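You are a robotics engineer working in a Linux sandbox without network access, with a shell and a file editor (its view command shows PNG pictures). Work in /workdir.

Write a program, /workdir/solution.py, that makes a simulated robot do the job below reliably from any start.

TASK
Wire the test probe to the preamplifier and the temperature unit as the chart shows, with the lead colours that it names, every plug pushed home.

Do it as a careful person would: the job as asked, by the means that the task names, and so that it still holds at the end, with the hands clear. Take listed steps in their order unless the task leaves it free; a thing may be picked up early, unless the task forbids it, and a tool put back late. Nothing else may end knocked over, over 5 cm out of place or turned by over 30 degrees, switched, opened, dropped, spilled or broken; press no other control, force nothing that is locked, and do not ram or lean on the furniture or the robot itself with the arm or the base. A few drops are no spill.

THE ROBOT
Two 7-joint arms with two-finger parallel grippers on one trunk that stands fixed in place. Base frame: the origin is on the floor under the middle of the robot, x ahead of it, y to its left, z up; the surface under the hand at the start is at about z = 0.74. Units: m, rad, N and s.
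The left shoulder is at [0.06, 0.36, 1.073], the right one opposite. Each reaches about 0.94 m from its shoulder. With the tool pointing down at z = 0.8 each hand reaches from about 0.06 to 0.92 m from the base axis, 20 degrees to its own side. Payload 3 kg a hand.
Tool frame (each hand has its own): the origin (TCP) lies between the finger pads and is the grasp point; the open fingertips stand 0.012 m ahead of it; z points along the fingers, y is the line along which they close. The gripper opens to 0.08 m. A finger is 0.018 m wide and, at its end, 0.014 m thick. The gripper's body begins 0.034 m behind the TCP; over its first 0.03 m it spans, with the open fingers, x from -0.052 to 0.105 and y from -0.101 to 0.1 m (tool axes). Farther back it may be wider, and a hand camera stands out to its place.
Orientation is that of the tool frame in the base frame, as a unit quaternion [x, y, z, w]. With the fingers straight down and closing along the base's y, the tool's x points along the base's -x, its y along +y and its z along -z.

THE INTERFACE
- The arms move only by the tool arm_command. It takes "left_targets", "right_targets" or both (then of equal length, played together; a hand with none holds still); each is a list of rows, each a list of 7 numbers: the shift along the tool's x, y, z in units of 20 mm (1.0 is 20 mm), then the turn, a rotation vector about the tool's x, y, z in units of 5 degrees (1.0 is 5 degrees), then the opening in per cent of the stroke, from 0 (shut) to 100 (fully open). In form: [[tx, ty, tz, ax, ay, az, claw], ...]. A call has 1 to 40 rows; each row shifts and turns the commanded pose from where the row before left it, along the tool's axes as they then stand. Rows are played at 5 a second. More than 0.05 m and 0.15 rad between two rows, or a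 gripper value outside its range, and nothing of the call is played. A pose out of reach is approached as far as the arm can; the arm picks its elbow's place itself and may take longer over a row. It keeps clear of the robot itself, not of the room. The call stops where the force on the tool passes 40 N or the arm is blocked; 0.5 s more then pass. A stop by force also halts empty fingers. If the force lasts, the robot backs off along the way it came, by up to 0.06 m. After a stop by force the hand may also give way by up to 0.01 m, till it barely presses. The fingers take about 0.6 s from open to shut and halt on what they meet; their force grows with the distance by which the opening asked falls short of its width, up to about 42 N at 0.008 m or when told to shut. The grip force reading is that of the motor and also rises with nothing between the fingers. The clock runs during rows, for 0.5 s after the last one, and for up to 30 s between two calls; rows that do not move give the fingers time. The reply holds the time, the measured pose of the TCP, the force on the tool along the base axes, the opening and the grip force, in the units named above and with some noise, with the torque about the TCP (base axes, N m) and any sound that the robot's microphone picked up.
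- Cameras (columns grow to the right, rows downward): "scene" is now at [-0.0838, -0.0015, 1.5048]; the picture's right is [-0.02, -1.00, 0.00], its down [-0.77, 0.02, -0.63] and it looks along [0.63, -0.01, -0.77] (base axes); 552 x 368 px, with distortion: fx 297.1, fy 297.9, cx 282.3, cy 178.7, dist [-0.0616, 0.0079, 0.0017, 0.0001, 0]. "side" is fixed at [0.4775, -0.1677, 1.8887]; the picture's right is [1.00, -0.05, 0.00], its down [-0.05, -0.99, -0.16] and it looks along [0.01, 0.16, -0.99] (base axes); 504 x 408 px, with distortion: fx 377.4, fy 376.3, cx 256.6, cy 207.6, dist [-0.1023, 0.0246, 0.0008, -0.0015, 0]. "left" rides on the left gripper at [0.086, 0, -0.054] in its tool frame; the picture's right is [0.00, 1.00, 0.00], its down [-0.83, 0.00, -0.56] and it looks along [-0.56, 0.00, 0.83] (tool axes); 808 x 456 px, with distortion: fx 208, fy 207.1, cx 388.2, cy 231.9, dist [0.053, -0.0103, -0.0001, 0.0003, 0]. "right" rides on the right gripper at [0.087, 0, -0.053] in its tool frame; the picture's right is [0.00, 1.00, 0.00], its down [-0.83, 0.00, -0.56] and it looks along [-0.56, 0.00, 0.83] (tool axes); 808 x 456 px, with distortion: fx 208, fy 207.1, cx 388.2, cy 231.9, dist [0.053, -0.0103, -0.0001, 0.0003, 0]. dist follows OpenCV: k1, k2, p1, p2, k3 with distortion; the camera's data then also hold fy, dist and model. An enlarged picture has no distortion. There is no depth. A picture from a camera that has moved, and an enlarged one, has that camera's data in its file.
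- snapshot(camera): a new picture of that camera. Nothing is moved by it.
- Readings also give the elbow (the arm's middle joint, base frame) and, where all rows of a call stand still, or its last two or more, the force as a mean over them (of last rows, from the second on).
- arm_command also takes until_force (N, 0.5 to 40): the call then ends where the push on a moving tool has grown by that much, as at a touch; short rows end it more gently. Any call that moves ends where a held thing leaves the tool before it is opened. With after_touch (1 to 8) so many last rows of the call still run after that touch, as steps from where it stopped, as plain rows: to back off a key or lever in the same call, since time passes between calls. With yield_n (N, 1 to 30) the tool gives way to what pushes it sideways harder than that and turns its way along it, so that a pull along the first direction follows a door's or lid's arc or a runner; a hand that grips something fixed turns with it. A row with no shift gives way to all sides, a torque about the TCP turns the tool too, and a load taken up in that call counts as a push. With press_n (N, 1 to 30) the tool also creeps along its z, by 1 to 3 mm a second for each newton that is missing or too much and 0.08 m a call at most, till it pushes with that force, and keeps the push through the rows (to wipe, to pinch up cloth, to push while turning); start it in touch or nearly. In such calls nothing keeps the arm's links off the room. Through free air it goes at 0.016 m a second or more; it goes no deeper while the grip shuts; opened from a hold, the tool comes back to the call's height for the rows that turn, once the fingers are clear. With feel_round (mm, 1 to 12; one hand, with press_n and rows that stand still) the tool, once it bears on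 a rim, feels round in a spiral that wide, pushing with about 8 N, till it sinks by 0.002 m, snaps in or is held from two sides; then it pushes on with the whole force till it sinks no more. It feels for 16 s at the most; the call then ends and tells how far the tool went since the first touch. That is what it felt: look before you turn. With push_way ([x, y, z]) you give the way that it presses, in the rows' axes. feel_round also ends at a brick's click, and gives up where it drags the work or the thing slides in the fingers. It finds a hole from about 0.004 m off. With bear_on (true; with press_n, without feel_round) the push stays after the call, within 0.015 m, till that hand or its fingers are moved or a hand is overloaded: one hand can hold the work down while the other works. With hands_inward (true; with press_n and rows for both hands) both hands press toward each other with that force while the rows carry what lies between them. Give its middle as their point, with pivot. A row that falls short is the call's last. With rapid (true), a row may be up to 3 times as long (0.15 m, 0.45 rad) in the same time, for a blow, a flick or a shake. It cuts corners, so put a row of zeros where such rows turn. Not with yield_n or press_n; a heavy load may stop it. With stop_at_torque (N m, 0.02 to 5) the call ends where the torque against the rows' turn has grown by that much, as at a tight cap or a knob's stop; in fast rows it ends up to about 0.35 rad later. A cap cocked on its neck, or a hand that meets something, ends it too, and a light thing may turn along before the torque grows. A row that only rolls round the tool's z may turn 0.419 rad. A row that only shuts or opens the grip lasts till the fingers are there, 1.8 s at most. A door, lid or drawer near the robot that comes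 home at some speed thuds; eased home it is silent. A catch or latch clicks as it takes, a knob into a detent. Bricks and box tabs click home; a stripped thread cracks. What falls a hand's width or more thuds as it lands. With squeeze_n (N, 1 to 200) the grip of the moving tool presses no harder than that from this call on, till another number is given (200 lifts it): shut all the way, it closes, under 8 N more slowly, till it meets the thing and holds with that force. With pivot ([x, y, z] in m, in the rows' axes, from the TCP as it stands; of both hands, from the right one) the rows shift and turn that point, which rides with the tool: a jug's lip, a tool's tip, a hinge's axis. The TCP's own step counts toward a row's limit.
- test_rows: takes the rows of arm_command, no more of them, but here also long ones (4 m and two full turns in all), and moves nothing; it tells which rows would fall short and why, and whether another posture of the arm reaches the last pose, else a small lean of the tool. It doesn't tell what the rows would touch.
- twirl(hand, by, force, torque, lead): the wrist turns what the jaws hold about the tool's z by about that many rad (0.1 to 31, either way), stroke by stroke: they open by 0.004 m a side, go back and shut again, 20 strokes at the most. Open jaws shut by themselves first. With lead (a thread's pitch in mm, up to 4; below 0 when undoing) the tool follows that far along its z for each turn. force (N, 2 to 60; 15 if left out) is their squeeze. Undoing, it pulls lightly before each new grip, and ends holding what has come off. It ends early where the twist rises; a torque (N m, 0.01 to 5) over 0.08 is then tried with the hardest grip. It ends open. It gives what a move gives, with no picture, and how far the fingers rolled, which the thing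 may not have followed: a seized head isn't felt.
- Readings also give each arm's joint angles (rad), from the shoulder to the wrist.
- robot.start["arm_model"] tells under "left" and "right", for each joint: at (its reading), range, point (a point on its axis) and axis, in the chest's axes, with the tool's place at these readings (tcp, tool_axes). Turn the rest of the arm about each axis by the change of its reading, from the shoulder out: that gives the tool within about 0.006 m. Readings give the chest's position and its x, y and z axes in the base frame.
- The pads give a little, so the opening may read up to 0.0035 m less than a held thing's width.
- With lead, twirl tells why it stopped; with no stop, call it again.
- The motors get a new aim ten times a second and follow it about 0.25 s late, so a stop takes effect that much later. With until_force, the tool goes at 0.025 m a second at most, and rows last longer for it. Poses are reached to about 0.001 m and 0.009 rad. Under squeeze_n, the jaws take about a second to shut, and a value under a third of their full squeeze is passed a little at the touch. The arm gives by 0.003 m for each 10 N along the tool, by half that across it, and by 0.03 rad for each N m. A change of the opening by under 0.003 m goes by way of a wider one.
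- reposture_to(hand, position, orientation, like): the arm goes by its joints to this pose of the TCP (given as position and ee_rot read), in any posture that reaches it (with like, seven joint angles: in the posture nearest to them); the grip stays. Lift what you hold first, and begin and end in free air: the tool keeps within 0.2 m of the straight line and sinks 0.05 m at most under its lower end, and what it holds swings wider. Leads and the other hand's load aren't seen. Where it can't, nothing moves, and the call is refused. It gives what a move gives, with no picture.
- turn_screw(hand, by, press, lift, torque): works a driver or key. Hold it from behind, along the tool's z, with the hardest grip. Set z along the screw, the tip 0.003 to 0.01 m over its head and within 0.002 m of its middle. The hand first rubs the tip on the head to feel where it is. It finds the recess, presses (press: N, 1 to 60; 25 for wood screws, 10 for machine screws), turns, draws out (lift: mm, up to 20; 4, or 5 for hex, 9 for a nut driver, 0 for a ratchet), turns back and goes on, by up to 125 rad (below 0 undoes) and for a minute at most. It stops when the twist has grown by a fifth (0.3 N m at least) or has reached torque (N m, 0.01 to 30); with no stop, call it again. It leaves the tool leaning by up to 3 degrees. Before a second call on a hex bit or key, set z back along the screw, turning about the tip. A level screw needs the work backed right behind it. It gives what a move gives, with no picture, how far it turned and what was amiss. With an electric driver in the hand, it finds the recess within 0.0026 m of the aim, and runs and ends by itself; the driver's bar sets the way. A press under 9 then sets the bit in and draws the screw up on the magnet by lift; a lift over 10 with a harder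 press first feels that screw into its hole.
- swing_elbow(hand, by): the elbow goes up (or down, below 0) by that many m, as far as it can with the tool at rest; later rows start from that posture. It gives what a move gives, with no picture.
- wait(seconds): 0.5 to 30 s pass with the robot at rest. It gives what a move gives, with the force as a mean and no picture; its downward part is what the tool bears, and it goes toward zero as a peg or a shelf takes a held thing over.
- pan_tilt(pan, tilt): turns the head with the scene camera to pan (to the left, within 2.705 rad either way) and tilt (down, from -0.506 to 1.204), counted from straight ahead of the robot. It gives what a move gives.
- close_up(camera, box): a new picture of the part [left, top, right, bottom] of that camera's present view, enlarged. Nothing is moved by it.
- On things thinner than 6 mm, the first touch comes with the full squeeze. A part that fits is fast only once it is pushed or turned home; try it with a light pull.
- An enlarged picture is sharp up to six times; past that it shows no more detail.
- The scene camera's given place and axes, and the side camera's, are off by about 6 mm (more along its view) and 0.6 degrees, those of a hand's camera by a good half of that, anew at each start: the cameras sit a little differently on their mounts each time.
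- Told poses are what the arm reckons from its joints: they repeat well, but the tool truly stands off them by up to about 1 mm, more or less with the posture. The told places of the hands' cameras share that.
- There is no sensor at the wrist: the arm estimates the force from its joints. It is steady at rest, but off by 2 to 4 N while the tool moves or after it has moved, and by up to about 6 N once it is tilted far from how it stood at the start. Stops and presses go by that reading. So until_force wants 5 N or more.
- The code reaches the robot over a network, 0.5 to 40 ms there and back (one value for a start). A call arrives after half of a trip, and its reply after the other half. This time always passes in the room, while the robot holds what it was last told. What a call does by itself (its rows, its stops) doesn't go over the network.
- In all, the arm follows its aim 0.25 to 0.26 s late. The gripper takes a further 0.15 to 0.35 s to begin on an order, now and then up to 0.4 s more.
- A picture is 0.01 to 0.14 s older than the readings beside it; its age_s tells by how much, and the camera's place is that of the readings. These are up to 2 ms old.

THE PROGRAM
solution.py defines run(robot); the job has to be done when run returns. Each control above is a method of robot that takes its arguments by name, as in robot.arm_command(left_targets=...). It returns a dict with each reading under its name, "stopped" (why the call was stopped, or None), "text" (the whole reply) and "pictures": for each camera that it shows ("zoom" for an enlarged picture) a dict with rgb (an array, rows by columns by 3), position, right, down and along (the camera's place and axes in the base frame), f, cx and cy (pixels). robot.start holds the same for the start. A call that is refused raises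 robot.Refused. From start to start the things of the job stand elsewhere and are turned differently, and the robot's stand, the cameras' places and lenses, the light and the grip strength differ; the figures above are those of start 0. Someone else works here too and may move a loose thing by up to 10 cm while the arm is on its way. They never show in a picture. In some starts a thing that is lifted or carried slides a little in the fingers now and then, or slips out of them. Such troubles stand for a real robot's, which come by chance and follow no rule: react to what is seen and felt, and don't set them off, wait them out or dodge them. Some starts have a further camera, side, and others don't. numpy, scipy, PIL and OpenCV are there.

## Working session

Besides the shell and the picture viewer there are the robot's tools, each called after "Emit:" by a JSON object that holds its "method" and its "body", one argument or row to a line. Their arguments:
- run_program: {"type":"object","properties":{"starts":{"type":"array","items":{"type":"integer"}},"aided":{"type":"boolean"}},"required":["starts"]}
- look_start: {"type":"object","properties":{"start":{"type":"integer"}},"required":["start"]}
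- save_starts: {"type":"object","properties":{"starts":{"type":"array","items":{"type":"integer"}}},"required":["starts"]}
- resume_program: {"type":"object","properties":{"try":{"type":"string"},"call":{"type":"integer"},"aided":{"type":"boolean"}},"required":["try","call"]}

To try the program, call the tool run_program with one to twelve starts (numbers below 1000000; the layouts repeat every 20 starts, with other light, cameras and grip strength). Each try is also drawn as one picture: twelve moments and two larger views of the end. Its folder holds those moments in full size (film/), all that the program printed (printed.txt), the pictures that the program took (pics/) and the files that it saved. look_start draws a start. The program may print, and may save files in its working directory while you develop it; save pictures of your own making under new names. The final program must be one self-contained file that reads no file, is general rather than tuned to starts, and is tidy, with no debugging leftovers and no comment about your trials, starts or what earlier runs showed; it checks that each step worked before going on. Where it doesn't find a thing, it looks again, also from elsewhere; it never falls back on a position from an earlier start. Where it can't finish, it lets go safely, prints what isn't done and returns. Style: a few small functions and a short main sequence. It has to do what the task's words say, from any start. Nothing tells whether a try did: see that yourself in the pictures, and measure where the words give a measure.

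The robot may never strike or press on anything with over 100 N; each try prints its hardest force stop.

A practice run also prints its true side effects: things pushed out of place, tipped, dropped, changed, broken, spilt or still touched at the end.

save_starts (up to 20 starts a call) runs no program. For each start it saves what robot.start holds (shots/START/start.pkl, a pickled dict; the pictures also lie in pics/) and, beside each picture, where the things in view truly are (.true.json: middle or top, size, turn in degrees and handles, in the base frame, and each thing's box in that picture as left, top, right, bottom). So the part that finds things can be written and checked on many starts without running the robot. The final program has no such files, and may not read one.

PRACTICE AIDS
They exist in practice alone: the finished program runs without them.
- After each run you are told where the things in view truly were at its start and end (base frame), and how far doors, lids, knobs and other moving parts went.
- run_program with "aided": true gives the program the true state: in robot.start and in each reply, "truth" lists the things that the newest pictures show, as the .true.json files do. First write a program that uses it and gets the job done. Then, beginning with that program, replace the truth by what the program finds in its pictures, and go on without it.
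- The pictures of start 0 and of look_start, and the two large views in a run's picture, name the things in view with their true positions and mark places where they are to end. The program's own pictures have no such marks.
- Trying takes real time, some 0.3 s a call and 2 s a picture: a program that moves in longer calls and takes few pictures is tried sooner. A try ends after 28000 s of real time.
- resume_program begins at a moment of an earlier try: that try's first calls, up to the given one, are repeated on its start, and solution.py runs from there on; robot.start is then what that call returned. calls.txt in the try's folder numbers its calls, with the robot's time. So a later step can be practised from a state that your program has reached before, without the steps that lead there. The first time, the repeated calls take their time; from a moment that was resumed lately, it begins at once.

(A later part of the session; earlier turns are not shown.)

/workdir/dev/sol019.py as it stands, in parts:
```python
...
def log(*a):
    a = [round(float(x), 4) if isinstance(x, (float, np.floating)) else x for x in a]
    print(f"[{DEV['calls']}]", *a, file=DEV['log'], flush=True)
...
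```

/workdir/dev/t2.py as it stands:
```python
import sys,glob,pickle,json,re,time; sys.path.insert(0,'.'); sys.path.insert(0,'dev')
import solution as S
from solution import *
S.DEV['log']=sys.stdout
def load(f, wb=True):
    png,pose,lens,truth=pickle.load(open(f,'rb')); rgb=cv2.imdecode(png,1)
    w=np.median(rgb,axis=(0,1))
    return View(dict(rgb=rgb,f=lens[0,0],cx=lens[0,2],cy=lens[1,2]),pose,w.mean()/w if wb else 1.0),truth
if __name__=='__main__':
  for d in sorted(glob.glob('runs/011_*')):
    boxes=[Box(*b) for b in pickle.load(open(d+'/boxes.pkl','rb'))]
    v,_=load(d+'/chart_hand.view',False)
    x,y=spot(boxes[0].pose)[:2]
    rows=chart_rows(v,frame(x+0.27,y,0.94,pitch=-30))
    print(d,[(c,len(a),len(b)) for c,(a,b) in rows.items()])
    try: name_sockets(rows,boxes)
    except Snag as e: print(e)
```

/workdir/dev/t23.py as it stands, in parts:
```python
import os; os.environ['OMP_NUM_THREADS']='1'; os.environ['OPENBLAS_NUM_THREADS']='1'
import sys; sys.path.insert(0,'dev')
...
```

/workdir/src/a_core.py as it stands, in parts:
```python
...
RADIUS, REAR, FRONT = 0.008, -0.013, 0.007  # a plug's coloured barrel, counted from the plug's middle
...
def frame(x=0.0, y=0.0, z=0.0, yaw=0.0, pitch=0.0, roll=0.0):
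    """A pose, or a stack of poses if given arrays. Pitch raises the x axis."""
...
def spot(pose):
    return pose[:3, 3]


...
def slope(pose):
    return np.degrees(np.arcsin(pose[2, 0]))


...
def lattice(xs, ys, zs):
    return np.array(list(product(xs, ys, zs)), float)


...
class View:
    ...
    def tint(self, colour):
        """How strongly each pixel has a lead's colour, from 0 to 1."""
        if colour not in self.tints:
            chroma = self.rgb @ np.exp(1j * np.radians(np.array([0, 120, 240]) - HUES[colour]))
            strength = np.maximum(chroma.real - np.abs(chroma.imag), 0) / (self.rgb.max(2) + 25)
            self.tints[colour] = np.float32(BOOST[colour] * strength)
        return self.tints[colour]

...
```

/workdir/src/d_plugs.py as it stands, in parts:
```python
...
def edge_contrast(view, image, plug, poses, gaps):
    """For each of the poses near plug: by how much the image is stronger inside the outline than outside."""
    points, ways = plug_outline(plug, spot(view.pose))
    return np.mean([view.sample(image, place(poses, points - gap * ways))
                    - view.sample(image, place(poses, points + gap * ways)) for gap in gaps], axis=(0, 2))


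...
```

```bash
cd /workdir; ls runs/0{19,21,22,23}*/sight*.view | wc -l; cat > dev/t28.py <<'E'
import os; os.environ['OMP_NUM_THREADS']='1'; os.environ['OPENBLAS_NUM_THREADS']='1'
import sys; sys.path.insert(0,'dev')
from t2 import *
from multiprocessing import Pool
cv2.setNumThreads(1)
FILES=sorted(glob.glob('runs/019*/sight*.view')+glob.glob('runs/02[123]*/sight*.view'))
def get(f):
    v,(truth,plug)=load(f,False); c=f.split('_')[-1][:-5]
    ts=[t for t in truth if t['name']==c+' plug']
    if not ts: return None
    t=min(ts,key=lambda t:norm(np.array(t['centre'])-spot(plug)))
    e=spot(inv(plug)@frame(*t['centre']))
    return v,c,plug,(e[0],e[2],t['tilt']-90-slope(plug))
def one(f):
    g=get(f)
    if g is None: return None
    v,c,plug,true=g
    shade=cv2.GaussianBlur(np.log(v.tint(c)+0.08),(0,0),1)
    back,rise,pitch=lattice(np.arange(-0.008,0.0041,0.001),np.arange(-0.006,0.006,0.00025),range(-12,25)).T
    slips=frame(REAR+back,0,rise,0,pitch)@frame(-REAR)
    con=np.concatenate([edge_contrast(v,shade,plug,plug@slips[i:i+8000],(0.0002,0.0004)) for i in range(0,len(slips),8000)])
    b=slips[np.argmax(con)]
    return f,true,(b[0,3],b[2,3],slope(b)),con.max()
if __name__=='__main__':
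    R=[r for r in Pool().map(one,FILES) if r]; pickle.dump(R,open('dev/sights.pkl','wb'))
    T=np.array([r[1] for r in R])*[1000,1000,1]; M=np.array([r[2] for r in R])*[1000,1000,1]
    print(len(R),'bias',(M-T).mean(0),'sd',(M-T).std(0),'true sd',T.std(0),'mean',T.mean(0))
    for r,t,m in zip(R,T,M):
        if t[0]<-2 or abs(t[1])>2 or abs(t[2])>6 or np.abs((m-t)/[3,2,6]).max()>1: print(r[0][5:],t.round(1),m.round(1),round(float(r[3]),2))
E
time python3 dev/t28.py
```

```text
238
238 bias [-2.6048  0.6722 -1.5094] sd [2.5784 0.7767 2.4547] true sd [1.7104 1.2    2.6985] mean [0.1132 0.131  1.1523]
019_start10/sight181_yellow.view [ 0.3 -1.5 -1.7] [-5.   0.6 -4. ] 0.89
019_start10/sight283_blue.view [ 0.8 -0.1 -0.8] [-4.   1.3 -4. ] 0.81
019_start10/sight332_blue.view [-2.9  0.1 -1.3] [-8.   1.9 -5. ] 0.88
019_start10/sight422_green.view [-3.  -0.   0.3] [-8.   1.3 -4. ] 0.8
019_start10/sight79_red.view [-1.3 -0.3  1. ] [-8.   1.8 -4. ] 1.08
019_start12/sight135_red.view [-2.2  0.1 -6. ] [-7.1  1.4 -8. ] 0.99
019_start12/sight188_yellow.view [-0.4  1.1  0. ] [-4.   1.8 -1. ] 1.0
019_start12/sight242_blue.view [ 0.4  0.5 -0.1] [-4.   1.6 -4. ] 0.95
019_start12/sight345_green.view [-2.8 -1.1 -0.1] [-0.  -0.8  3. ] 0.87
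019_start12/sight475_yellow.view [ 1.9  1.  -0.2] [-3.   2.3 -2. ] 0.98
019_start12/sight85_red.view [-0.7  0.1 -0.1] [-7.   1.8 -4. ] 0.85
019_start13/sight127_red.view [-2.3  0.6 -0.1] [-6.   1.5 -2. ] 1.03
019_start13/sight183_yellow.view [-1.2 -0.1  1.8] [-8.   2.1 -3. ] 1.01
019_start13/sight233_yellow.view [-0.  -0.  -0.2] [-5.   1.8 -3. ] 1.0
019_start13/sight287_blue.view [0. 0. 0.] [-8.   1.9 -5. ] 0.76
019_start13/sight339_blue.view [-2.9  0.3 -1.1] [-8.   1.8 -4. ] 0.82
019_start13/sight458_green.view [-2.6  0.4 -0.6] [-8.   2.1 -4. ] 0.96
019_start19/sight168_red.view [-1.6 -0.3  2.3] [-8.   1.5 -2. ] 0.73
019_start19/sight206_red.view [-3.2 -1.2  4.1] [-0.2 -1.   9. ] 0.82
019_start19/sight293_blue.view [-0.1  0.3  0.1] [-4.   1.6 -3. ] 0.88
019_start19/sight342_blue.view [-1.   1.1  1. ] [-5.   2.3 -2. ] 0.99
019_start19/sight396_green.view [-0.5  0.1  0.2] [-5.   1.6 -3. ] 0.86
019_start19/sight595_yellow.view [-5.1  0.8 -4. ] [-8.1  1.6 -6. ] 0.82
019_start19/sight79_red.view [-0.5  0.2 -2.1] [-5.   1.4 -5. ] 0.96
019_start5/sight129_red.view [-0.9 -0.4  0.5] [-4.   0.5 -1. ] 1.09
019_start5/sight184_yellow.view [1.3 0.  4.2] [-2.   1.2  2. ] 0.94
019_start5/sight291_blue.view [-0.5 -0.4 10. ] [-3.1  0.1  8. ] 1.02
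019_start5/sight344_blue.view [-0.9 -0.6  0. ] [-6.   0.8 -4. ] 0.84
019_start5/sight410_green.view [0.4 2.4 4.5] [-3.   2.7  2. ] 1.07
019_start5/sight483_green.view [1.8 0.2 0. ] [-2.   0.6 -3. ] 0.89
019_start6/sight181_yellow.view [1.1 0.  0. ] [-3.   1.1 -4. ] 0.96
019_start6/sight289_blue.view [-2.2  1.   0.2] [-6.   1.8 -2. ] 0.87
019_start6/sight340_blue.view [-0.8  0.3  1.3] [-4.   0.8 -1. ] 0.75
019_start6/sight79_red.view [1.6 0.9 0. ] [-2.   1.6 -3. ] 1.16
021_start14/sight131_red.view [-0.1  0.6 -0.1] [-7.   1.6 -5. ] 0.79
021_start14/sight233_blue.view [0.6 0.7 1.8] [-4.   1.5 -2. ] 0.92
021_start14/sight389_green.view [-1.   0.1  1. ] [-6.   1.8 -3. ] 1.1
021_start14/sight441_green.view [2.  0.1 0.2] [-2.   1.6 -3. ] 1.06
021_start14/sight489_green.view [ 0.3  1.4 -0.2] [-8.1  1.7 -7. ] 0.7
021_start14/sight581_yellow.view [-1.  -0.1 -1.8] [-6.1  1.4 -6. ] 1.01
021_start14/sight632_yellow.view [0.7 1.3 3.3] [-3.  2. -1.] 1.05
021_start14/sight681_yellow.view [0.6 0.9 0.2] [-3.   1.8 -1. ] 0.94
021_start14/sight80_red.view [-0.3  0.4 -0.9] [-6.   1.3 -4. ] 0.81
021_start19/sight132_red.view [-0.7  0.2  0.9] [-4.   1.8 -2. ] 1.02
021_start19/sight182_red.view [0.8 0.8 2.3] [-3.  2.  1.] 0.75
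021_start19/sight236_blue.view [-0.8  0.4  0.7] [-4.   1.1 -3. ] 0.86
021_start19/sight338_blue.view [-0.5  0.1  0.9] [-4.   1.5 -2. ] 0.98
021_start19/sight393_green.view [-0.3  0.6  1. ] [ 3.  -0.1  4. ] 0.87
021_start19/sight545_yellow.view [-2.6 -0.1  1.2] [-7.   1.5 -2. ] 0.97
021_start19/sight597_yellow.view [2.8 2.8 1.4] [4.  3.4 4. ] 0.98
021_start19/sight673_yellow.view [-3.4  2.1  6.5] [-8.   3.2  3. ] 0.8
021_start19/sight698_yellow.view [-3.4  1.6  2.9] [-8.  3.  0.] 0.75
021_start19/sight759_yellow.view [-2.9 -0.3 -1.9] [-8.   1.6 -5. ] 0.88
021_start19/sight831_blue.view [3.2 2.5 2.2] [2.  3.5 2. ] 0.89
021_start19/sight876_blue.view [-2.9 -0.8  0.4] [-4.   0.3 -1. ] 0.91
022_start20/sight129_red.view [-1.   0.8 -1.1] [-5.   1.1 -5. ] 1.01
022_start20/sight232_yellow.view [ 0.4 -0.  -0.1] [-4.   0.8 -4. ] 0.99
022_start20/sight336_blue.view [-0.1 -0.6 -1. ] [-5.   0.6 -5. ] 0.7
022_start20/sight536_green.view [ 1.7 -0.9 -0.1] [-6.   0.4 -5. ] 0.9
022_start21/sight127_red.view [-0.9  0.4 -3.3] [-5.   1.6 -5. ] 1.03
022_start21/sight408_yellow.view [2.3 0.2 1.2] [-2.  1. -2.] 0.98
022_start21/sight461_yellow.view [3.3 1.7 2.2] [-0.   1.7  1. ] 0.98
022_start21/sight513_yellow.view [-1.4  0.8  9. ] [-5.1  2.1  7. ] 1.13
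022_start21/sight535_yellow.view [-1.3  1.   8.2] [-6.   2.1  5. ] 1.14
022_start22/sight131_red.view [ 0.3  0.6 -2.8] [-5.1  1.6 -6. ] 1.05
022_start22/sight186_yellow.view [ 0.  -0.1 -1. ] [-3.   0.3 -2. ] 0.95
022_start22/sight366_blue.view [ 0.3  0.1 -0.8] [-5.   1.6 -5. ] 0.74
022_start22/sight416_blue.view [-0.1  0.8 -2.8] [-4.   2.1 -3. ] 0.77
022_start22/sight80_red.view [0.9 0.2 0.1] [-7.   1.1 -5. ] 0.87
022_start23/sight1102_green.view [-1.1 -0.9  2.9] [-5.   0.5 -1. ] 0.94
022_start23/sight110_red.view [ 4.5 -1.8 11.2] [ 1.8 -3.2 10. ] 1.03
022_start23/sight215_blue.view [ 2.8 -3.4  8.9] [ 2.8 -3.7  9. ] 1.11
022_start23/sight265_blue.view [-1.6  0.2  0.9] [-8.   1.6 -4. ] 0.89
022_start23/sight390_green.view [3.8 1.3 0.9] [ 4.  -1.2  0. ] 0.76
022_start23/sight437_green.view [1.7 2.7 5.4] [-0.   3.4  4. ] 0.89
022_start23/sight535_green.view [2.2 4.4 2.3] [2.  4.5 2. ] 0.8
022_start23/sight591_yellow.view [ 0.9 -3.3 -1. ] [ 2. -3.  1.] 0.85
022_start23/sight717_yellow.view [ 3.3 -4.   9. ] [ 2.8 -3.7 10. ] 0.93
022_start23/sight809_yellow.view [ 1.  -1.7  9.2] [ 3.7 -1.8 13. ] 0.92
022_start23/sight880_green.view [ 1.3  0.7 -1.7] [-3.   1.6 -4. ] 0.78
022_start23/sight942_yellow.view [-1.4 -2.2  1.2] [-4.  -1.5  0. ] 1.03
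022_start23/sight996_green.view [-1.  -0.   6.9] [-4.   0.4  4. ] 1.07
022_start35/sight1074_red.view [ 4.6 -2.4 -0.1] [ 1.  -1.5 -2. ] 0.73
022_start35/sight1150_red.view [-3.3  0.4  4. ] [-6.  1.  2.] 0.79
022_start35/sight1189_red.view [ 4.2 -5.6 -2. ] [ 4.  -5.4 -3. ] 1.06
022_start35/sight1273_red.view [-1.5  2.   1.1] [-4.   2.6 -3. ] 0.79
022_start35/sight933_blue.view [-1.1  1.5  6. ] [-3.  2.  2.] 0.68
022_start35/sight984_blue.view [-2.8  1.   1.4] [-5.   1.3  0. ] 0.81
022_start36/sight130_red.view [-0.7 -0.6 -1.6] [-7.   1.6 -5. ] 0.94
022_start36/sight184_yellow.view [-1.1  0.4  0.2] [-6.  2. -2.] 0.96
022_start36/sight234_yellow.view [0.8 0.3 0.8] [-4.   1.6 -3. ] 1.03
022_start36/sight290_blue.view [ 0.4 -0.4  0.2] [-5.   1.6 -4. ] 0.72
022_start36/sight339_blue.view [-0.9 -0.1 -2.8] [-4.   1.6 -4. ] 0.87
022_start36/sight446_green.view [ 0.5 -0.   0.8] [-4.   1.6 -3. ] 0.97
022_start36/sight80_red.view [-1.   0.4  0.2] [-7.   1.8 -4. ] 0.99
022_start37/sight235_yellow.view [2.2 1.2 0. ] [-1.   1.3 -1. ] 0.95
022_start37/sight340_blue.view [ 1.2 -0.2 -2.2] [-3.   0.9 -5. ] 0.86
022_start37/sight399_green.view [-0.  -0.3 -0.1] [ 4.  -1.1  5. ] 0.88
022_start38/sight444_green.view [-1.8 -0.8  0.8] [-5.  1. -1.] 0.93
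023_start23/sight297_yellow.view [ 0.9 -0.6  2.7] [ 3.9 -0.6  6. ] 0.89
023_start23/sight352_yellow.view [-0.6  1.4 -6.1] [-4.   2.1 -5. ] 0.84
023_start23/sight412_green.view [3.5 1.4 0. ] [-1.   0.3 -3. ] 0.86
023_start23/sight462_green.view [-2.2 -1.   0.2] [ -7.3  -0.7 -12. ] 0.74
023_start24/sight131_red.view [ 1.1 -0.2  0.3] [-3.   1.3 -3. ] 1.04
023_start24/sight184_blue.view [ 0.6  0.7 -0.1] [-5.   1.6 -3. ] 0.73
023_start24/sight235_blue.view [ 0.3 -0.2  0.2] [-4.   1.6 -4. ] 0.88
023_start24/sight334_yellow.view [1.2 0.1 2.2] [-7.   1.6 -3. ] 0.92
023_start24/sight386_yellow.view [ 0.9 -0.4  0. ] [-3.   0.8 -3. ] 1.03
023_start24/sight456_green.view [ 0.2 -0.8  0.1] [-6.   0.6 -5. ] 0.89
023_start24/sight81_red.view [0.6 0.3 0.5] [-3.  1. -2.] 1.07
023_start25/sight133_red.view [-1.5 -0.3  0. ] [-6.   1.6 -3. ] 1.1
023_start25/sight413_green.view [-0.4  0.8  1.3] [-4.   1.8 -1. ] 0.91
023_start25/sight83_red.view [-1.3  0.6  0. ] [-5.   1.3 -1. ] 0.85
023_start26/sight133_red.view [-0.1  0.2 -0.6] [ 4.  -0.1  4. ] 0.81
023_start26/sight188_yellow.view [0.5 0.4 1. ] [-3.   1.8 -1. ] 0.88
023_start26/sight301_blue.view [ 0.7 -1.7 -0.2] [-3.   0.3 -3. ] 0.79
023_start26/sight353_blue.view [ 1.3  0.4 -2. ] [-2.   1.1 -3. ] 0.85
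023_start26/sight508_green.view [-0.1  0.1  2.2] [-5.   1.8 -1. ] 0.97
023_start26/sight83_red.view [ 1.6 -6.   2.1] [-0.  -5.5  2. ] 1.02
023_start31/sight133_green.view [ 0.9  0.7 -1. ] [-3.   0.9 -5. ] 0.93
023_start31/sight188_yellow.view [0.6 0.9 0.9] [-5.   1.8 -3. ] 0.96
023_start31/sight238_yellow.view [1.5 0.6 2.2] [-5.   1.5 -2. ] 0.91
023_start31/sight294_blue.view [ 2.4 -0.4  6.1] [ 3.8 -1.   9. ] 0.88
023_start31/sight347_blue.view [ 2.  -0.6 -0.7] [-3.1  1.1 -6. ] 0.71
023_start34/sight187_yellow.view [0.3 0.5 0.3] [-5.   1.3 -3. ] 1.01
023_start34/sight239_yellow.view [ 2.1  0.3 -2.1] [-1.  0. -2.] 0.79
023_start34/sight296_blue.view [1.2 0.6 0.7] [-3.1  1.2 -7. ] 0.65
023_start34/sight492_red.view [0.6 0.3 0.2] [-4.   1.8 -4. ] 0.94
023_start35/sight222_blue.view [-1.7 -0.3  0.7] [-5.  1. -1.] 0.79
023_start35/sight378_green.view [-0.9  0.   1. ] [-4.   0.8 -1. ] 1.01
023_start35/sight436_yellow.view [-3.5  0.7 13. ] [-5.2  1.5  9. ] 1.13
023_start35/sight458_yellow.view [-3.1  0.4  7.9] [-6.   1.2  4. ] 1.11
023_start35/sight522_yellow.view [-1.6  0.7 -6.8] [-8.2  2.2 -9. ] 0.94
023_start35/sight575_yellow.view [-2.   1.6  0. ] [-5.   1.8  0. ] 0.99
023_start39/sight105_red.view [ 0.5 -0.4 -3. ] [-5.1  0.9 -6. ] 0.93
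023_start39/sight342_blue.view [-0.  -0.1  1.9] [-6.   0.5  0. ] 0.8
023_start39/sight449_green.view [-0.   0.3  1.1] [-7.   0.8 -3. ] 0.93
023_start39/sight505_yellow.view [ 0.5 -0.5  2. ] [-4.   0.3  0. ] 1.0
023_start39/sight557_yellow.view [-2.   3.6  4. ] [-6.   2.9  3. ] 1.06
023_start39/sight580_yellow.view [-1.9  2.6  4. ] [-8.   3.2  1. ] 1.06
023_start39/sight648_yellow.view [-0.4  1.4  5.7] [-4.   1.4  4. ] 0.99
023_start39/sight699_yellow.view [-1.6  2.8  5. ] [-8.   3.2  1. ] 1.06
023_start39/sight728_yellow.view [-2.7  2.3  3.8] [-7.   2.2  3. ] 0.99
023_start39/sight795_yellow.view [0.  0.2 6. ] [-2.1  0.1  7. ] 0.99
023_start39/sight866_yellow.view [-3.4  3.6  5.7] [-7.   3.4  5. ] 1.02
023_start39/sight888_yellow.view [-3.3  3.9  5. ] [-8.   3.4  3. ] 1.05
real	0m26.068s
user	0m48.839s
sys	0m0.726s
```

```bash
cd /workdir && wc -l src/*.py && cat src/a_core.py
```

```text
  290 src/a_core.py
  197 src/b_boxes.py
   91 src/c_chart.py
  104 src/d_plugs.py
  274 src/e_plan.py
  291 src/f_do.py
 1247 total
"""Wire the test probe to the preamplifier and the temperature unit as the chart shows.

Poses are 4x4 matrices. A hand's pose has x ahead, y to the left and z up when its fingers point
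down; a plug's has x along its pin; a socket's and a box's have x pointing into the front face.
Lengths are in metres and angles in degrees.
"""
from contextlib import suppress
from dataclasses import dataclass, field, replace
from itertools import product

import cv2
import numpy as np
from numpy.linalg import inv, norm
from scipy.optimize import least_squares
from scipy.spatial.transform import Rotation

TABLE = 0.74
SOCKET_Z = TABLE + 0.045
BOX_TOP = TABLE + 0.107
BOX_DEPTH = 0.15
BOX_WIDTH = {4: 0.22, 2: 0.16}            # by the number of sockets
SOCKET_PITCH = {4: 0.05, 2: 0.07}
LABEL_Z, TITLE_Z = 0.0236, 0.0492         # above the sockets
HUES = {"red": 0, "yellow": 48, "green": 135, "blue": 222}
BOOST = {"red": 1.0, "yellow": 0.95, "green": 1.38, "blue": 1.05}   # makes the colours equally strong
RADIUS, REAR, FRONT = 0.008, -0.013, 0.007  # a plug's coloured barrel, counted from the plug's middle
TIP, HOME = 0.025, 0.015                  # from a plug's middle to its tip, and to the face when it is home
PLUG_Z, CABLE_Z = TABLE + RADIUS, TABLE + 0.0022
TILT, LEAST_TILT = 23, 17                 # forward lean of a hand that plugs in; with less it meets the box
HIGH = BOX_TOP + 0.025                    # a hand at this height clears the tops of the boxes
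OVERHEAD = TABLE + 0.32                   # and at this height what stands on them
HANGING = TABLE + 0.53                    # a lead held at this height hangs clear of the table
TUG = 9                                   # the most that a lead is pulled with, in newtons
POSTURES = {"left": [-0.2, -0.6, 0.0, 2.6, 0.0, 1.2, -0.2],     # joint angles of the arms at rest: the right
            "right": [-1.1, -0.8, 0.7, 2.5, 0.5, 1.3, -0.7]}    # elbow is tucked in, away from the wall
TILE, TILE_RES = 0.022, 0.0004            # size and grain of the pieces by which a face is matched


class Snag(Exception):
    """A step did not work out."""


# ---------------------------------------------------------------- geometry

def frame(x=0.0, y=0.0, z=0.0, yaw=0.0, pitch=0.0, roll=0.0):
    """A pose, or a stack of poses if given arrays. Pitch raises the x axis."""
    x, y, z, yaw, pitch, roll = np.broadcast_arrays(x, y, z, yaw, pitch, roll)
    pose = np.zeros(x.shape + (4, 4))
    pose[..., :3, :3] = Rotation.from_euler("ZYX", np.stack([yaw, -pitch, roll], -1), degrees=True).as_matrix()
    pose[..., 3] = np.stack([x, y, z, np.ones(x.shape)], -1)
    return pose


def place(pose, points):
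    """Points given in a pose's own axes, in the outer frame."""
    return np.atleast_2d(points) @ np.swapaxes(pose[..., :3, :3], -1, -2) + pose[..., None, :3, 3]


def spot(pose):
    return pose[:3, 3]


def heading(pose):
    return np.degrees(np.arctan2(pose[1, 0], pose[0, 0]))


def slope(pose):
    return np.degrees(np.arcsin(pose[2, 0]))


def raised(pose, height=HIGH):
    return frame(z=height - pose[2, 3]) @ pose


def lattice(xs, ys, zs):
    return np.array(list(product(xs, ys, zs)), float)


def between(start, end, step, turn):
    """Evenly spaced poses after start up to end, at most step metres and turn radians apart."""
    swing = Rotation.from_matrix(start[:3, :3].T @ end[:3, :3]).as_rotvec()
    count = int(np.ceil(max(norm(spot(end) - spot(start)) / step, norm(swing) / turn, 1)))
    shares = np.arange(1, count + 1)[:, None] / count
    poses = frame(*(spot(start) + shares * (spot(end) - spot(start))).T)
    poses[:, :3, :3] = start[:3, :3] @ Rotation.from_rotvec(shares * swing).as_matrix()
    return list(poses)


def search(score, spread, rounds=14, count=240):
    """Cross-entropy search round zero: the best parameters found, and their score."""
    random = np.random.default_rng(0)
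    best, scatter = np.zeros(len(spread)), np.diag(np.square(spread))
    for _ in range(rounds):
        trials = random.multivariate_normal(best, scatter, count)
        steps = trials[np.argsort(-score(trials))[:count // 8]] - best
        best, scatter = best + steps.mean(0), steps.T @ steps / len(steps)
    return best, score(best[None])[0]


# ---------------------------------------------------------------- cameras and hands

def camera_pose(picture):
    pose = frame(*picture["position"])
    pose[:3, :3] = np.transpose([picture["right"], picture["down"], picture["along"]])
    return pose


class View:
    """A picture and the pose of the camera that took it."""

    def __init__(self, picture, pose, gains=1.0):
        self.rgb = np.float32(picture["rgb"] * gains)
        self.grey = self.rgb.mean(2)
        self.pose, self.tints = pose, {}
        self.lens = np.array([[picture["f"], 0, picture["cx"]], [0, picture["f"], picture["cy"]], [0, 0, 1]])

    def tint(self, colour):
        """How strongly each pixel has a lead's colour, from 0 to 1."""
        if colour not in self.tints:
            chroma = self.rgb @ np.exp(1j * np.radians(np.array([0, 120, 240]) - HUES[colour]))
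            strength = np.maximum(chroma.real - np.abs(chroma.imag), 0) / (self.rgb.max(2) + 25)
            self.tints[colour] = np.float32(BOOST[colour] * strength)
        return self.tints[colour]

    def pixels(self, points):
        rays = (points - spot(self.pose)) @ self.pose[:3, :3] @ self.lens.T
        return rays[..., :2] / np.maximum(rays[..., 2:], 1e-3)

    def sample(self, image, points):
        return cv2.remap(image, self.pixels(points).astype(np.float32), None, cv2.INTER_LINEAR,
                         borderMode=cv2.BORDER_REPLICATE)

    def share(self, colour, poses, xs, ys):
        """The mean tint of a colour on a grid in the x-y plane of each of the poses."""
        return self.sample(self.tint(colour), place(poses, lattice(xs, ys, [0]))).mean(1)

    def flat(self, image, pose, width, height, res):
        """The image redrawn on the y-z plane of a pose, as seen along its x axis."""
        size = 2 * round(width / res / 2) + 1, 2 * round(height / res / 2) + 1
        corner = place(pose, [0, size[0] // 2 * res, size[1] // 2 * res])[0]
        sheet = np.transpose([-res * pose[:3, 1], -res * pose[:3, 2], corner - spot(self.pose)])
        return cv2.warpPerspective(image, self.lens @ self.pose[:3, :3].T @ sheet, size,
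                                   flags=cv2.INTER_LINEAR | cv2.WARP_INVERSE_MAP)


class Hand:
    """One arm with its gripper and camera."""
    FLIP = np.array([-1.0, 1.0, -1.0])    # between a hand's axes and the tool's

    def __init__(self, robot, side):
        self.robot, self.side = robot, side
        self.outward = 1 if side == "left" else -1
        self.note(robot.start)
        self.goal, self.opening, self.gains = self.pose, 0.08, 1.0
        self.mount = inv(self.pose) @ camera_pose(robot.start["pictures"][side])

    @property
    def empty(self):
        return self.opening > 0 or self.width < 0.0015

    def note(self, reply):
        self.pose = frame(*reply[self.side + "_position"])
        self.pose[:3, :3] = Rotation.from_quat(reply[self.side + "_ee_rot"]).as_matrix() * self.FLIP
        self.force = np.array(reply[self.side + "_wrist_force"])
        self.width = reply[self.side + "_gripper_width"]
        self.heard = str(reply.get("heard", ""))
        self.joints = reply[self.side + "_joint angles"]
        self.stopped = reply["stopped"]

    def order(self, control, **arguments):
        try:
            return getattr(self.robot, control)(**arguments)
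        except self.robot.Refused as refusal:
            raise Snag(f"the {self.side} arm refused ({refusal})") from None

    def rows(self, poses):
        rows = []
        for start, end in zip([self.goal, *poses], poses):
            step = inv(start) @ end
            turn = Rotation.from_matrix(step[:3, :3]).as_rotvec(degrees=True)
            rows.append([*(spot(step) * self.FLIP / 0.02), *(turn * self.FLIP / 5), self.opening / 0.0008])
        return {self.side + "_targets": np.round(rows, 6).tolist()}

    def play(self, poses, **options):
        """One row for each pose. Tells whether the arm stopped early."""
        for first in range(0, len(poses), 40):
            self.note(self.order("arm_command", **self.rows(poses[first:first + 40]), **options))
            self.goal = self.pose if self.stopped else poses[first:first + 40][-1]
            #D log_reply(self, DEV['reply'])
            if self.stopped:
                break
        return bool(self.stopped)

    def check_arrival(self):
        if self.stopped or norm(spot(self.pose) - spot(self.goal)) > 0.01:
            self.goal = self.pose
            raise Snag(f"the {self.side} arm did not arrive ({self.stopped or 'out of reach'})")

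    def go(self, *stations, step=0.04, **options):
        """Move straight from station to station."""
        poses = [self.goal]
        for station in stations:
            poses += between(poses[-1], station, step, 0.13)
        self.play(poses[1:], **options)
        self.check_arrival()

    def carry(self, *stations):
        """Move slowly with a lead in the fingers, giving up where it pulls or is lost."""
        for station in stations:
            rest = self.force
            for _ in range(2):
                stopped = self.play(between(self.goal, station, 0.04, 0.13), until_force=TUG)
                if not stopped or norm(self.force - rest) > 2.5 or self.empty:
                    break
            self.check_arrival()

    def reposture(self, pose):
        """Go to a pose by the joints, in the posture nearest to the arm's one at rest."""
        turn = Rotation.from_matrix(pose[:3, :3] * self.FLIP).as_quat()
        self.note(self.order("reposture_to", hand=self.side, position=spot(pose).tolist(), orientation=turn.tolist(),
                             like=POSTURES[self.side]))
        #D log('REPOSTURE', pp(self.pose), np.round(self.joints, 1).tolist())
        self.goal = self.pose
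        self.go(pose)

    def travel(self, pose):
        """Move through free air, changing the arm's posture if the straight way is out of reach."""
        if not self.empty:
            self.carry(pose)
        elif self.reaches(pose):
            self.go(pose)
        else:
            self.reposture(pose)

    def settle(self, pose):
        """Correct what the arm's readings say is missing to a pose that it has just been sent to."""
        self.go(pose @ inv(self.pose) @ self.goal)

    def set_fingers(self, opening):
        self.opening = opening
        self.play([self.goal] * 3)

    def reaches(self, *stations):
        return not any("fall short" in key for key in self.order("test_rows", **self.rows(stations)))

    def look(self, points):
        """An enlarged picture that covers the points."""
        pose, wide = self.pose @ self.mount, self.robot.start["pictures"][self.side]
        size = np.array(wide["rgb"].shape[1::-1])
        pixels = np.clip(View(wide, pose).pixels(points), 0, size)
        half = np.maximum(np.ptp(pixels, axis=0) / 2, size / 12)
        middle = np.clip((pixels.min(0) + pixels.max(0)) / 2, half, size - half)
        box = [int(round(edge)) for edge in (*(middle - half), *(middle + half))]
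        return View(self.order("close_up", camera=self.side, box=box)["pictures"]["zoom"], pose, self.gains)


def pad_edges(width):
    """Points on the outline of the dark finger pads as the hand's camera sees it, and the ways outward."""
    points, ways = [], []
    for side, share in product((-1, 1), np.linspace(0, 1, 8)):
        across = side * (width / 2 + 0.003 + 0.004 * share)
        points += [(-0.009, side * (width / 2 + 0.0091), 0.005 - 0.012 * share), (-0.009, across, -0.0092),
                   (0.009, across, 0.0058)]
        ways += [(0, side, 0), (0, 0, -1), (0, 0, 1)]
    return np.array(points), np.array(ways)


def calibrate(hand):
    """Learn how the camera really sits from the finger pads, and its colour cast from the table behind them."""
    hand.opening = 0.04
    hand.travel(frame(0.34, 0.28 * hand.outward, 1.1, pitch=-25))
    view = hand.look(place(hand.pose, lattice([-0.009], [-0.045, 0.045], [-0.026, 0.03])))
    points, ways = pad_edges(hand.width)
    light = np.sqrt(np.minimum(cv2.GaussianBlur(view.grey, (0, 0), 1.5), np.median(view.grey)))

    def shifts(trials):
        return hand.mount @ frame(*trials.T) @ inv(hand.mount)

    def contrast(trials):
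        seen = hand.pose @ inv(shifts(trials))
        return sum(view.sample(light, place(seen, points + gap * ways))
                   - view.sample(light, place(seen, points - gap * ways)) for gap in (0.0003, 0.001, 0.002, 0.004)).mean(1)

    best, score = search(contrast, [0.004, 0.004, 0.005, 0.3], rounds=20, count=1200)
    #D log('calibrate', hand.side, best * [1000, 1000, 1000, 1], score)
    if score > 4:
        hand.mount = hand.mount @ frame(*best)
    white = np.median(view.rgb, axis=(0, 1))
    hand.gains = white.mean() / white
```

```bash
cd /workdir && cat src/e_plan.py
```

```text
# ---------------------------------------------------------------- planning

HAND_HULL = np.vstack([
    lattice([-0.022, 0, 0.022], np.linspace(-0.102, 0.102, 25), [0.034]),               # body
    lattice([-0.032, 0, 0.032], np.linspace(-0.102, 0.102, 25), [0.07, 0.11]),
    lattice([0.03, 0.041, 0.052], [-0.016, 0, 0.016], [0.0465, 0.082]),                 # plug of the gripper's cable
    lattice([-0.11, -0.096, -0.078, -0.05], [-0.012, 0.012], [0.052, 0.08]),            # camera
    lattice([-0.045, 0, 0.045], [-0.045, 0, 0.045], [0.12, 0.16, 0.2]),                 # wrist
    lattice([-0.009, 0.009], [-0.027, 0, 0.027], [-0.011, 0, 0.007]),                   # fingers
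    lattice([-0.01, 0.01], [-0.039, 0.039], [0.023, 0.034])])
GRIP = frame(-0.009, 0, 0.0076, pitch=TILT)       # the hand's pose in the axes of the plug that it holds
LONG_GRIP = frame(-0.014, 0, 0.0078, pitch=28)    # less firm, but it keeps the hand farther from the boxes
UPRIGHT = frame(z=TABLE + 0.0125 - PLUG_Z)        # the same for a cable
LOOKOUTS = (0.14, 0.21), (0.17, 0.14), (0.12, 0.27)   # over the table: how far from the boxes, and how far aside


@dataclass
class Bench:
    hands: list
    boxes: list
    sockets: list
    views: list = field(default_factory=list)       # the latest pictures of the table
    setbacks: list = field(default_factory=list)    # places at which a grasp came to nothing
    moves: list = field(default_factory=list)       # the grasps made so far
    snags: int = 0

    @property
    def front(self):
        return min(box.pose[0, 3] for box in self.boxes)

    def view_of(self, pose):
        return min(self.views, key=lambda view: norm(spot(view.pose) - spot(pose)))

    def clearance(self, points):
        """The least distance from the points to the boxes, a column on each, and the plugs that are in."""
        solids = [(socket.pose @ frame(-0.035), (0.035, 0.012, RADIUS)) for socket in self.sockets if socket.wired]
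        for box in self.boxes:
            middle = box.pose @ frame(BOX_DEPTH / 2)
            solids += [(middle, (BOX_DEPTH / 2, BOX_WIDTH[box.count] / 2, BOX_TOP - SOCKET_Z)), (middle, (0.042, 0.04, 0.24))]
        gaps = [np.abs(place(inv(pose), points.reshape(-1, 3))) - half for pose, half in solids]
        return min((norm(np.maximum(gap, 0), axis=1) + np.minimum(gap.max(1), 0)).min() for gap in gaps)

    def room(self, *poses):
        return self.clearance(place(np.array(poses), HAND_HULL))

    def open_sockets(self, colour):
        return [socket for socket in self.sockets if socket.colour == colour and not socket.wired]

    def failures(self, grasp):
        return sum(norm(point - spot(grasp.part)) < 0.02 for point in self.setbacks)

    def anchors(self, colour):
        return [spot(socket.pose) for socket in self.sockets if socket.colour == colour and socket.wired]


@dataclass(eq=False)
class Grasp:
    """A way to take a lead: by a plug's barrel, or by its cable if there is slack."""
    colour: str
    part: np.ndarray                      # the pose of what is taken
    grip: np.ndarray                      # the hand's pose in its axes
    skew: float = 0.0                     # by how much the closing fingers turn it
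    slack: float = 0.0                    # the length of cable between the fingers and the plug

    @property
    def thickness(self):
        """What the opening reads once it is held."""
        return 0.0032 if self.slack else 0.0146

    @property
    def pose(self):
        aim = raised(self.part, PLUG_Z) if self.slack else self.part @ frame(0.00008 * abs(self.skew))
        return aim @ frame(*spot(self.grip), self.skew, slope(self.grip))

    @property
    def opening(self):
        skew = np.radians(abs(self.skew))
        return self.thickness / np.cos(skew) + 0.018 * np.tan(skew) + 0.009

    def laying(self, plug):
        """The hand's pose with the lead lying straight behind a plug."""
        return plug @ frame(-self.slack) @ self.grip

    def clutter(self, view):
        """The share of the fingers' ground on which the view shows a lead that is not to be taken."""
        half = self.opening / 2 + 0.014
        ground = frame(*spot(self.pose)[:2], TABLE + 0.004, heading(self.pose))
        points = place(ground, lattice(np.linspace(-0.008, 0.014, 12), np.linspace(-half, half, 27), [0]))[None]
        own = np.abs(place(inv(self.part), points[0])[:, 1]) < self.thickness / 2 + 0.006
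        return np.mean(np.any([(view.sample(view.tint(colour), points)[0] > 0.25) & ~(own & (colour == self.colour))
                               for colour in HUES], axis=0))


def backed(pose, socket, distance):
    return frame(*(-distance * socket.pose[:3, 0])) @ pose


def strain(hand, pose):
    """How awkward a pose is for an arm, by how far it stretches or folds it."""
    reach = norm(place(pose, [0, 0, 0.21])[0, :2] - [0.06, 0.36 * hand.outward])
    return reach / 2 + 20 * max(reach - 0.68, 0) + 100 * max((0.35 if pose[2, 0] > 0.1 else 0.27) - reach, 0)


def stance(bench, socket, grip):
    """The hand's pose with the held plug home, rolled about the pin as the neighbours ask, and the room left."""
    bench, options = replace(bench, sockets=[other for other in bench.sockets if other is not socket]), []
    for roll in range(-40, 41, 2):
        home = socket.pose @ frame(-HOME, roll=roll) @ grip
        ready = backed(home, socket, 0.022)
        room = bench.room(raised(ready), *between(raised(ready), ready, 0.015, 1), backed(home, socket, 0.011), home)
        room = min(room, place(home, HAND_HULL)[:, 2].min() - TABLE - 0.002, 0.008)
        options.append((room - 0.00002 * abs(roll), home, room))
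    return max(options, key=lambda option: option[0])[1:]


def grip_for(bench, socket):
    return GRIP if stance(bench, socket, GRIP)[1] > 0.005 else LONG_GRIP


def look_down(bench, back, aside):
    """Look at the table from above with both hands. Gives the loose plugs and the pieces of cable."""
    middle = np.mean([box.pose[1, 3] for box in bench.boxes])
    bench.views, plugs, pieces = [], [], []
    park(*bench.hands)
    for hand in bench.hands:
        x, y = bench.front - back, middle + aside * hand.outward
        hand.travel(frame(x, y, 1.0, pitch=-8))
        view = hand.look(lattice([x - 0.19, x + 0.2], [y - 0.3, y + 0.3], [TABLE]))
        park(hand)
        bench.views.append(view)
        for colour in filter(bench.open_sockets, HUES):
            pieces += [(colour, pose) for pose in cable_pieces(view, colour, [x, y], 0.44)]
            for _, pose in loose_plugs(view, colour, [x, y], 0.64):
                if bench.clearance(np.linspace(spot(pose), spot(view.pose), 70)) > 0.003:
                    plugs.append((abs(pose[1, 3] - y), colour, pose))
    distinct = []
    for _, colour, pose in sorted(plugs, key=lambda plug: plug[0]):
        if all(other != colour or norm(spot(seen) - spot(pose)) > 0.02 for other, seen in distinct):
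            distinct.append((colour, pose))
    for view, (colour, pose) in product(bench.views, distinct):
        mark_pin(view, colour, pose)
    #D log('SURVEY', ' '.join(c[0] + pp(p)[:-11] + ')' for c, p in distinct), len(pieces))
    return distinct, pieces


def survey(bench):
    """What lies on the table; it is looked at again from elsewhere if a half-wired lead shows no loose plug."""
    for turn in range(2):
        plugs, pieces = look_down(bench, *LOOKOUTS[(bench.snags + turn) % len(LOOKOUTS)])
        if all(colour in dict(plugs) for colour in HUES if len(bench.open_sockets(colour)) == 1):
            break
    return plugs, pieces


def priority(bench, colour):
    """Leads are finished one by one: first any that other plugs would shut in, then in the order of their sockets.

    One that gives trouble has to wait.
    """
    sockets = bench.open_sockets(colour)
    turn = 0.5 * sum(move.colour == colour for move in bench.moves)
    if len(sockets) < 2:
        return turn - 10
    full = replace(bench, sockets=[replace(other, wired=other.colour != colour) for other in bench.sockets])
    shut_in = any(stance(full, socket, LONG_GRIP)[1] < 0.003 for socket in sockets)
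    return turn + 2 * min(socket.pose[1, 3] for socket in sockets) - 0.6 * shut_in


def trouble(bench, grasp):
    """How much is to be feared of taking a lead from the table in this way."""
    room = bench.room(grasp.pose)
    if room < 0.005:
        return np.inf
    clutter = grasp.clutter(bench.view_of(grasp.part))
    twist = abs(grasp.skew) / 100 + max(abs(grasp.skew) - 30, 0) / 10 + max(abs(heading(grasp.pose)) - 40, 0) / 80
    return 2 * bench.failures(grasp) + twist + 25 * clutter + 40 * max(clutter - 0.04, 0) + 150 * max(0.013 - room, 0)


def wirings(bench, plugs):
    """Ways to take a plug to a socket, as (cost, hand, grasp, socket)."""
    for colour, pose in plugs:
        for socket in bench.open_sockets(colour):
            grip = grip_for(bench, socket)
            for skew in range(-45, 46, 15):
                grasp = Grasp(colour, pose, grip, skew)
                risk = trouble(bench, grasp)
                for hand in bench.hands:
                    yield risk + strain(hand, grasp.pose) + strain(hand, socket.pose @ frame(-HOME) @ grip), hand, grasp, socket


def shifts(bench, plugs, pieces):
    """Ways to take a cable, best just behind a loose plug, and lay it down better, as (cost, hand, grasp, None)."""
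    found = [(2 + 15 * abs(slack - 0.065), Grasp(colour, pose, UPRIGHT, slack=slack)) for colour, plug in plugs
             for slack, pose in follow_cable(bench.view_of(plug), colour, plug) if slack > 0.05]
    found += [(5, Grasp(colour, pose @ frame(yaw=flip), UPRIGHT, slack=0.12))
              for (colour, pose), flip in product(pieces, (0, 180)) if not bench.anchors(colour)]
    for doubt, grasp in found:
        risk = doubt + trouble(bench, grasp) + sum(move.colour == grasp.colour and move.slack > 0 for move in bench.moves)
        for hand in bench.hands:
            yield risk + 2 * strain(hand, grasp.pose), hand, grasp, None


def grasp_in(bench, socket):
    """The way to take the plug that is in a socket."""
    grip = grip_for(bench, socket)
    return Grasp(socket.colour, stance(bench, socket, grip)[0] @ inv(grip), grip)


def restarts(bench):
    """Ways to draw out the plug of a half-wired lead and begin that lead anew, as (cost, hand, grasp, socket)."""
    for socket in bench.sockets:
        if socket.wired and bench.open_sockets(socket.colour):
            grasp = grasp_in(bench, socket)
            risk = 4.5 + 3 * sum(norm(spot(move.part) - spot(grasp.part)) < 0.02 for move in bench.moves)
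            for hand in bench.hands:
                yield risk + 2 * strain(hand, grasp.pose), hand, grasp, socket


def free_place(bench, hand, grasp, aim, anchor=None):
    """A clear place on the table for a plug that is to go to the point aim, with the lead's other end at anchor."""
    ends = [box.pose[1, 3] + side * BOX_WIDTH[box.count] / 2 for box in bench.boxes for side in (-1, 1)]
    ground = lattice(np.linspace(-0.05, 0.04, 31), np.linspace(-0.054, 0.054, 37), [-0.005, 0.03])
    weights = np.exp(-((ground[:, 0] + 0.005) / 0.035) ** 2 - (ground[:, 1] / 0.04) ** 2)

    def cost(pose):
        view = bench.view_of(pose)
        crowd = sum(view.sample(view.tint(other), place(pose, ground)[None])[0] > 0.25 for other in HUES if other != grasp.colour)
        total = 25 * crowd @ weights / weights.sum() + 30 * max(0.09 - bench.clearance(spot(pose)), 0)
        total += 2 * norm(spot(pose) - aim) + strain(hand, frame(0.03) @ pose @ GRIP)
        total += min(strain(other, pose @ GRIP) for other in bench.hands)
        if anchor is not None:
            aside = pose[1, 3] - anchor[1]
            total += 40 * max(0.08 - abs(aside), norm(spot(pose) - anchor) - 0.3 + grasp.slack / 2, 0)
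            total += 6 * abs(aim[1] - anchor[1]) * (aside * (aim[1] - anchor[1]) < 0)
        return total

    backs = np.arange(0.07, min(0.171, 0.22 - grasp.slack), 0.02)
    places = lattice(bench.front - backs, np.arange(min(ends), max(ends), 0.015), [PLUG_Z])
    best = min(frame(*places.T), key=cost)
    #D log('PLACE', grasp.colour, pp(best), cost(best))
    return best


def draw_out_way(grasp, landing, end):
    """The hand's stations for lifting a whole lead clear, and laying its hanging plug down straight at landing."""
    x, y = spot(landing)[:2]
    behind = max(x - 0.06, 0.4)
    points = [(*spot(grasp.pose)[:2], HANGING), (x + 0.09, y, HANGING), (x + 0.09, y, HANGING - 0.06),
              (behind, y, HANGING - 0.18), (behind, (y + end[1]) / 2, HANGING - 0.3)]
    return [frame(*point, pitch=slope(grasp.grip)) for point in points]


def choose(bench, plugs, pieces):
    """The cheapest move that an arm can reach, as (hand, grasp, socket, place to lay down, way to draw out)."""
    turns = {colour: priority(bench, colour) for colour in HUES}
    options = [(cost + turns[grasp.colour], hand, grasp, socket) for cost, hand, grasp, socket in
               (*wirings(bench, plugs), *shifts(bench, plugs, pieces), *restarts(bench)) if cost < np.inf]
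    for cost, hand, grasp, socket in sorted(options, key=lambda option: option[0])[:60]:
        approach = raised(grasp.pose, OVERHEAD), grasp.pose
        if not hand.reaches(*approach):
            continue
        goals = sorted(bench.open_sockets(grasp.colour), key=lambda goal: -hand.outward * goal.pose[1, 3])
        first = socket or goals[0]
        rest = None if socket else free_place(bench, hand, grasp, spot(first.pose), *bench.anchors(grasp.colour))
        end = ([before(socket.pose), stance(bench, socket, grasp.grip)[0]] if socket
               else [raised(grasp.laying(rest)), grasp.laying(rest)])
        way = [station for goal in goals if goal is not first for station in
               draw_out_way(grasp, free_place(bench, hand, grasp, spot(goal.pose), spot(end[-1])), spot(end[-1]))]
        if hand.reaches(*approach, raised(grasp.pose), *way, *end):
            #D log('CHOOSE', cost, hand.side, f'cable{grasp.slack:.3f}' if grasp.slack else 'RESTART' if socket.wired else 'LONG' if grasp.grip is LONG_GRIP else 'plug', grasp.colour, pp(grasp.part), 'skew', grasp.skew, 'clutter', grasp.clutter(bench.view_of(grasp.part)), socket and pp(socket.pose))
            return hand, grasp, socket, rest, way
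    raise Snag("no lead can be taken")
```

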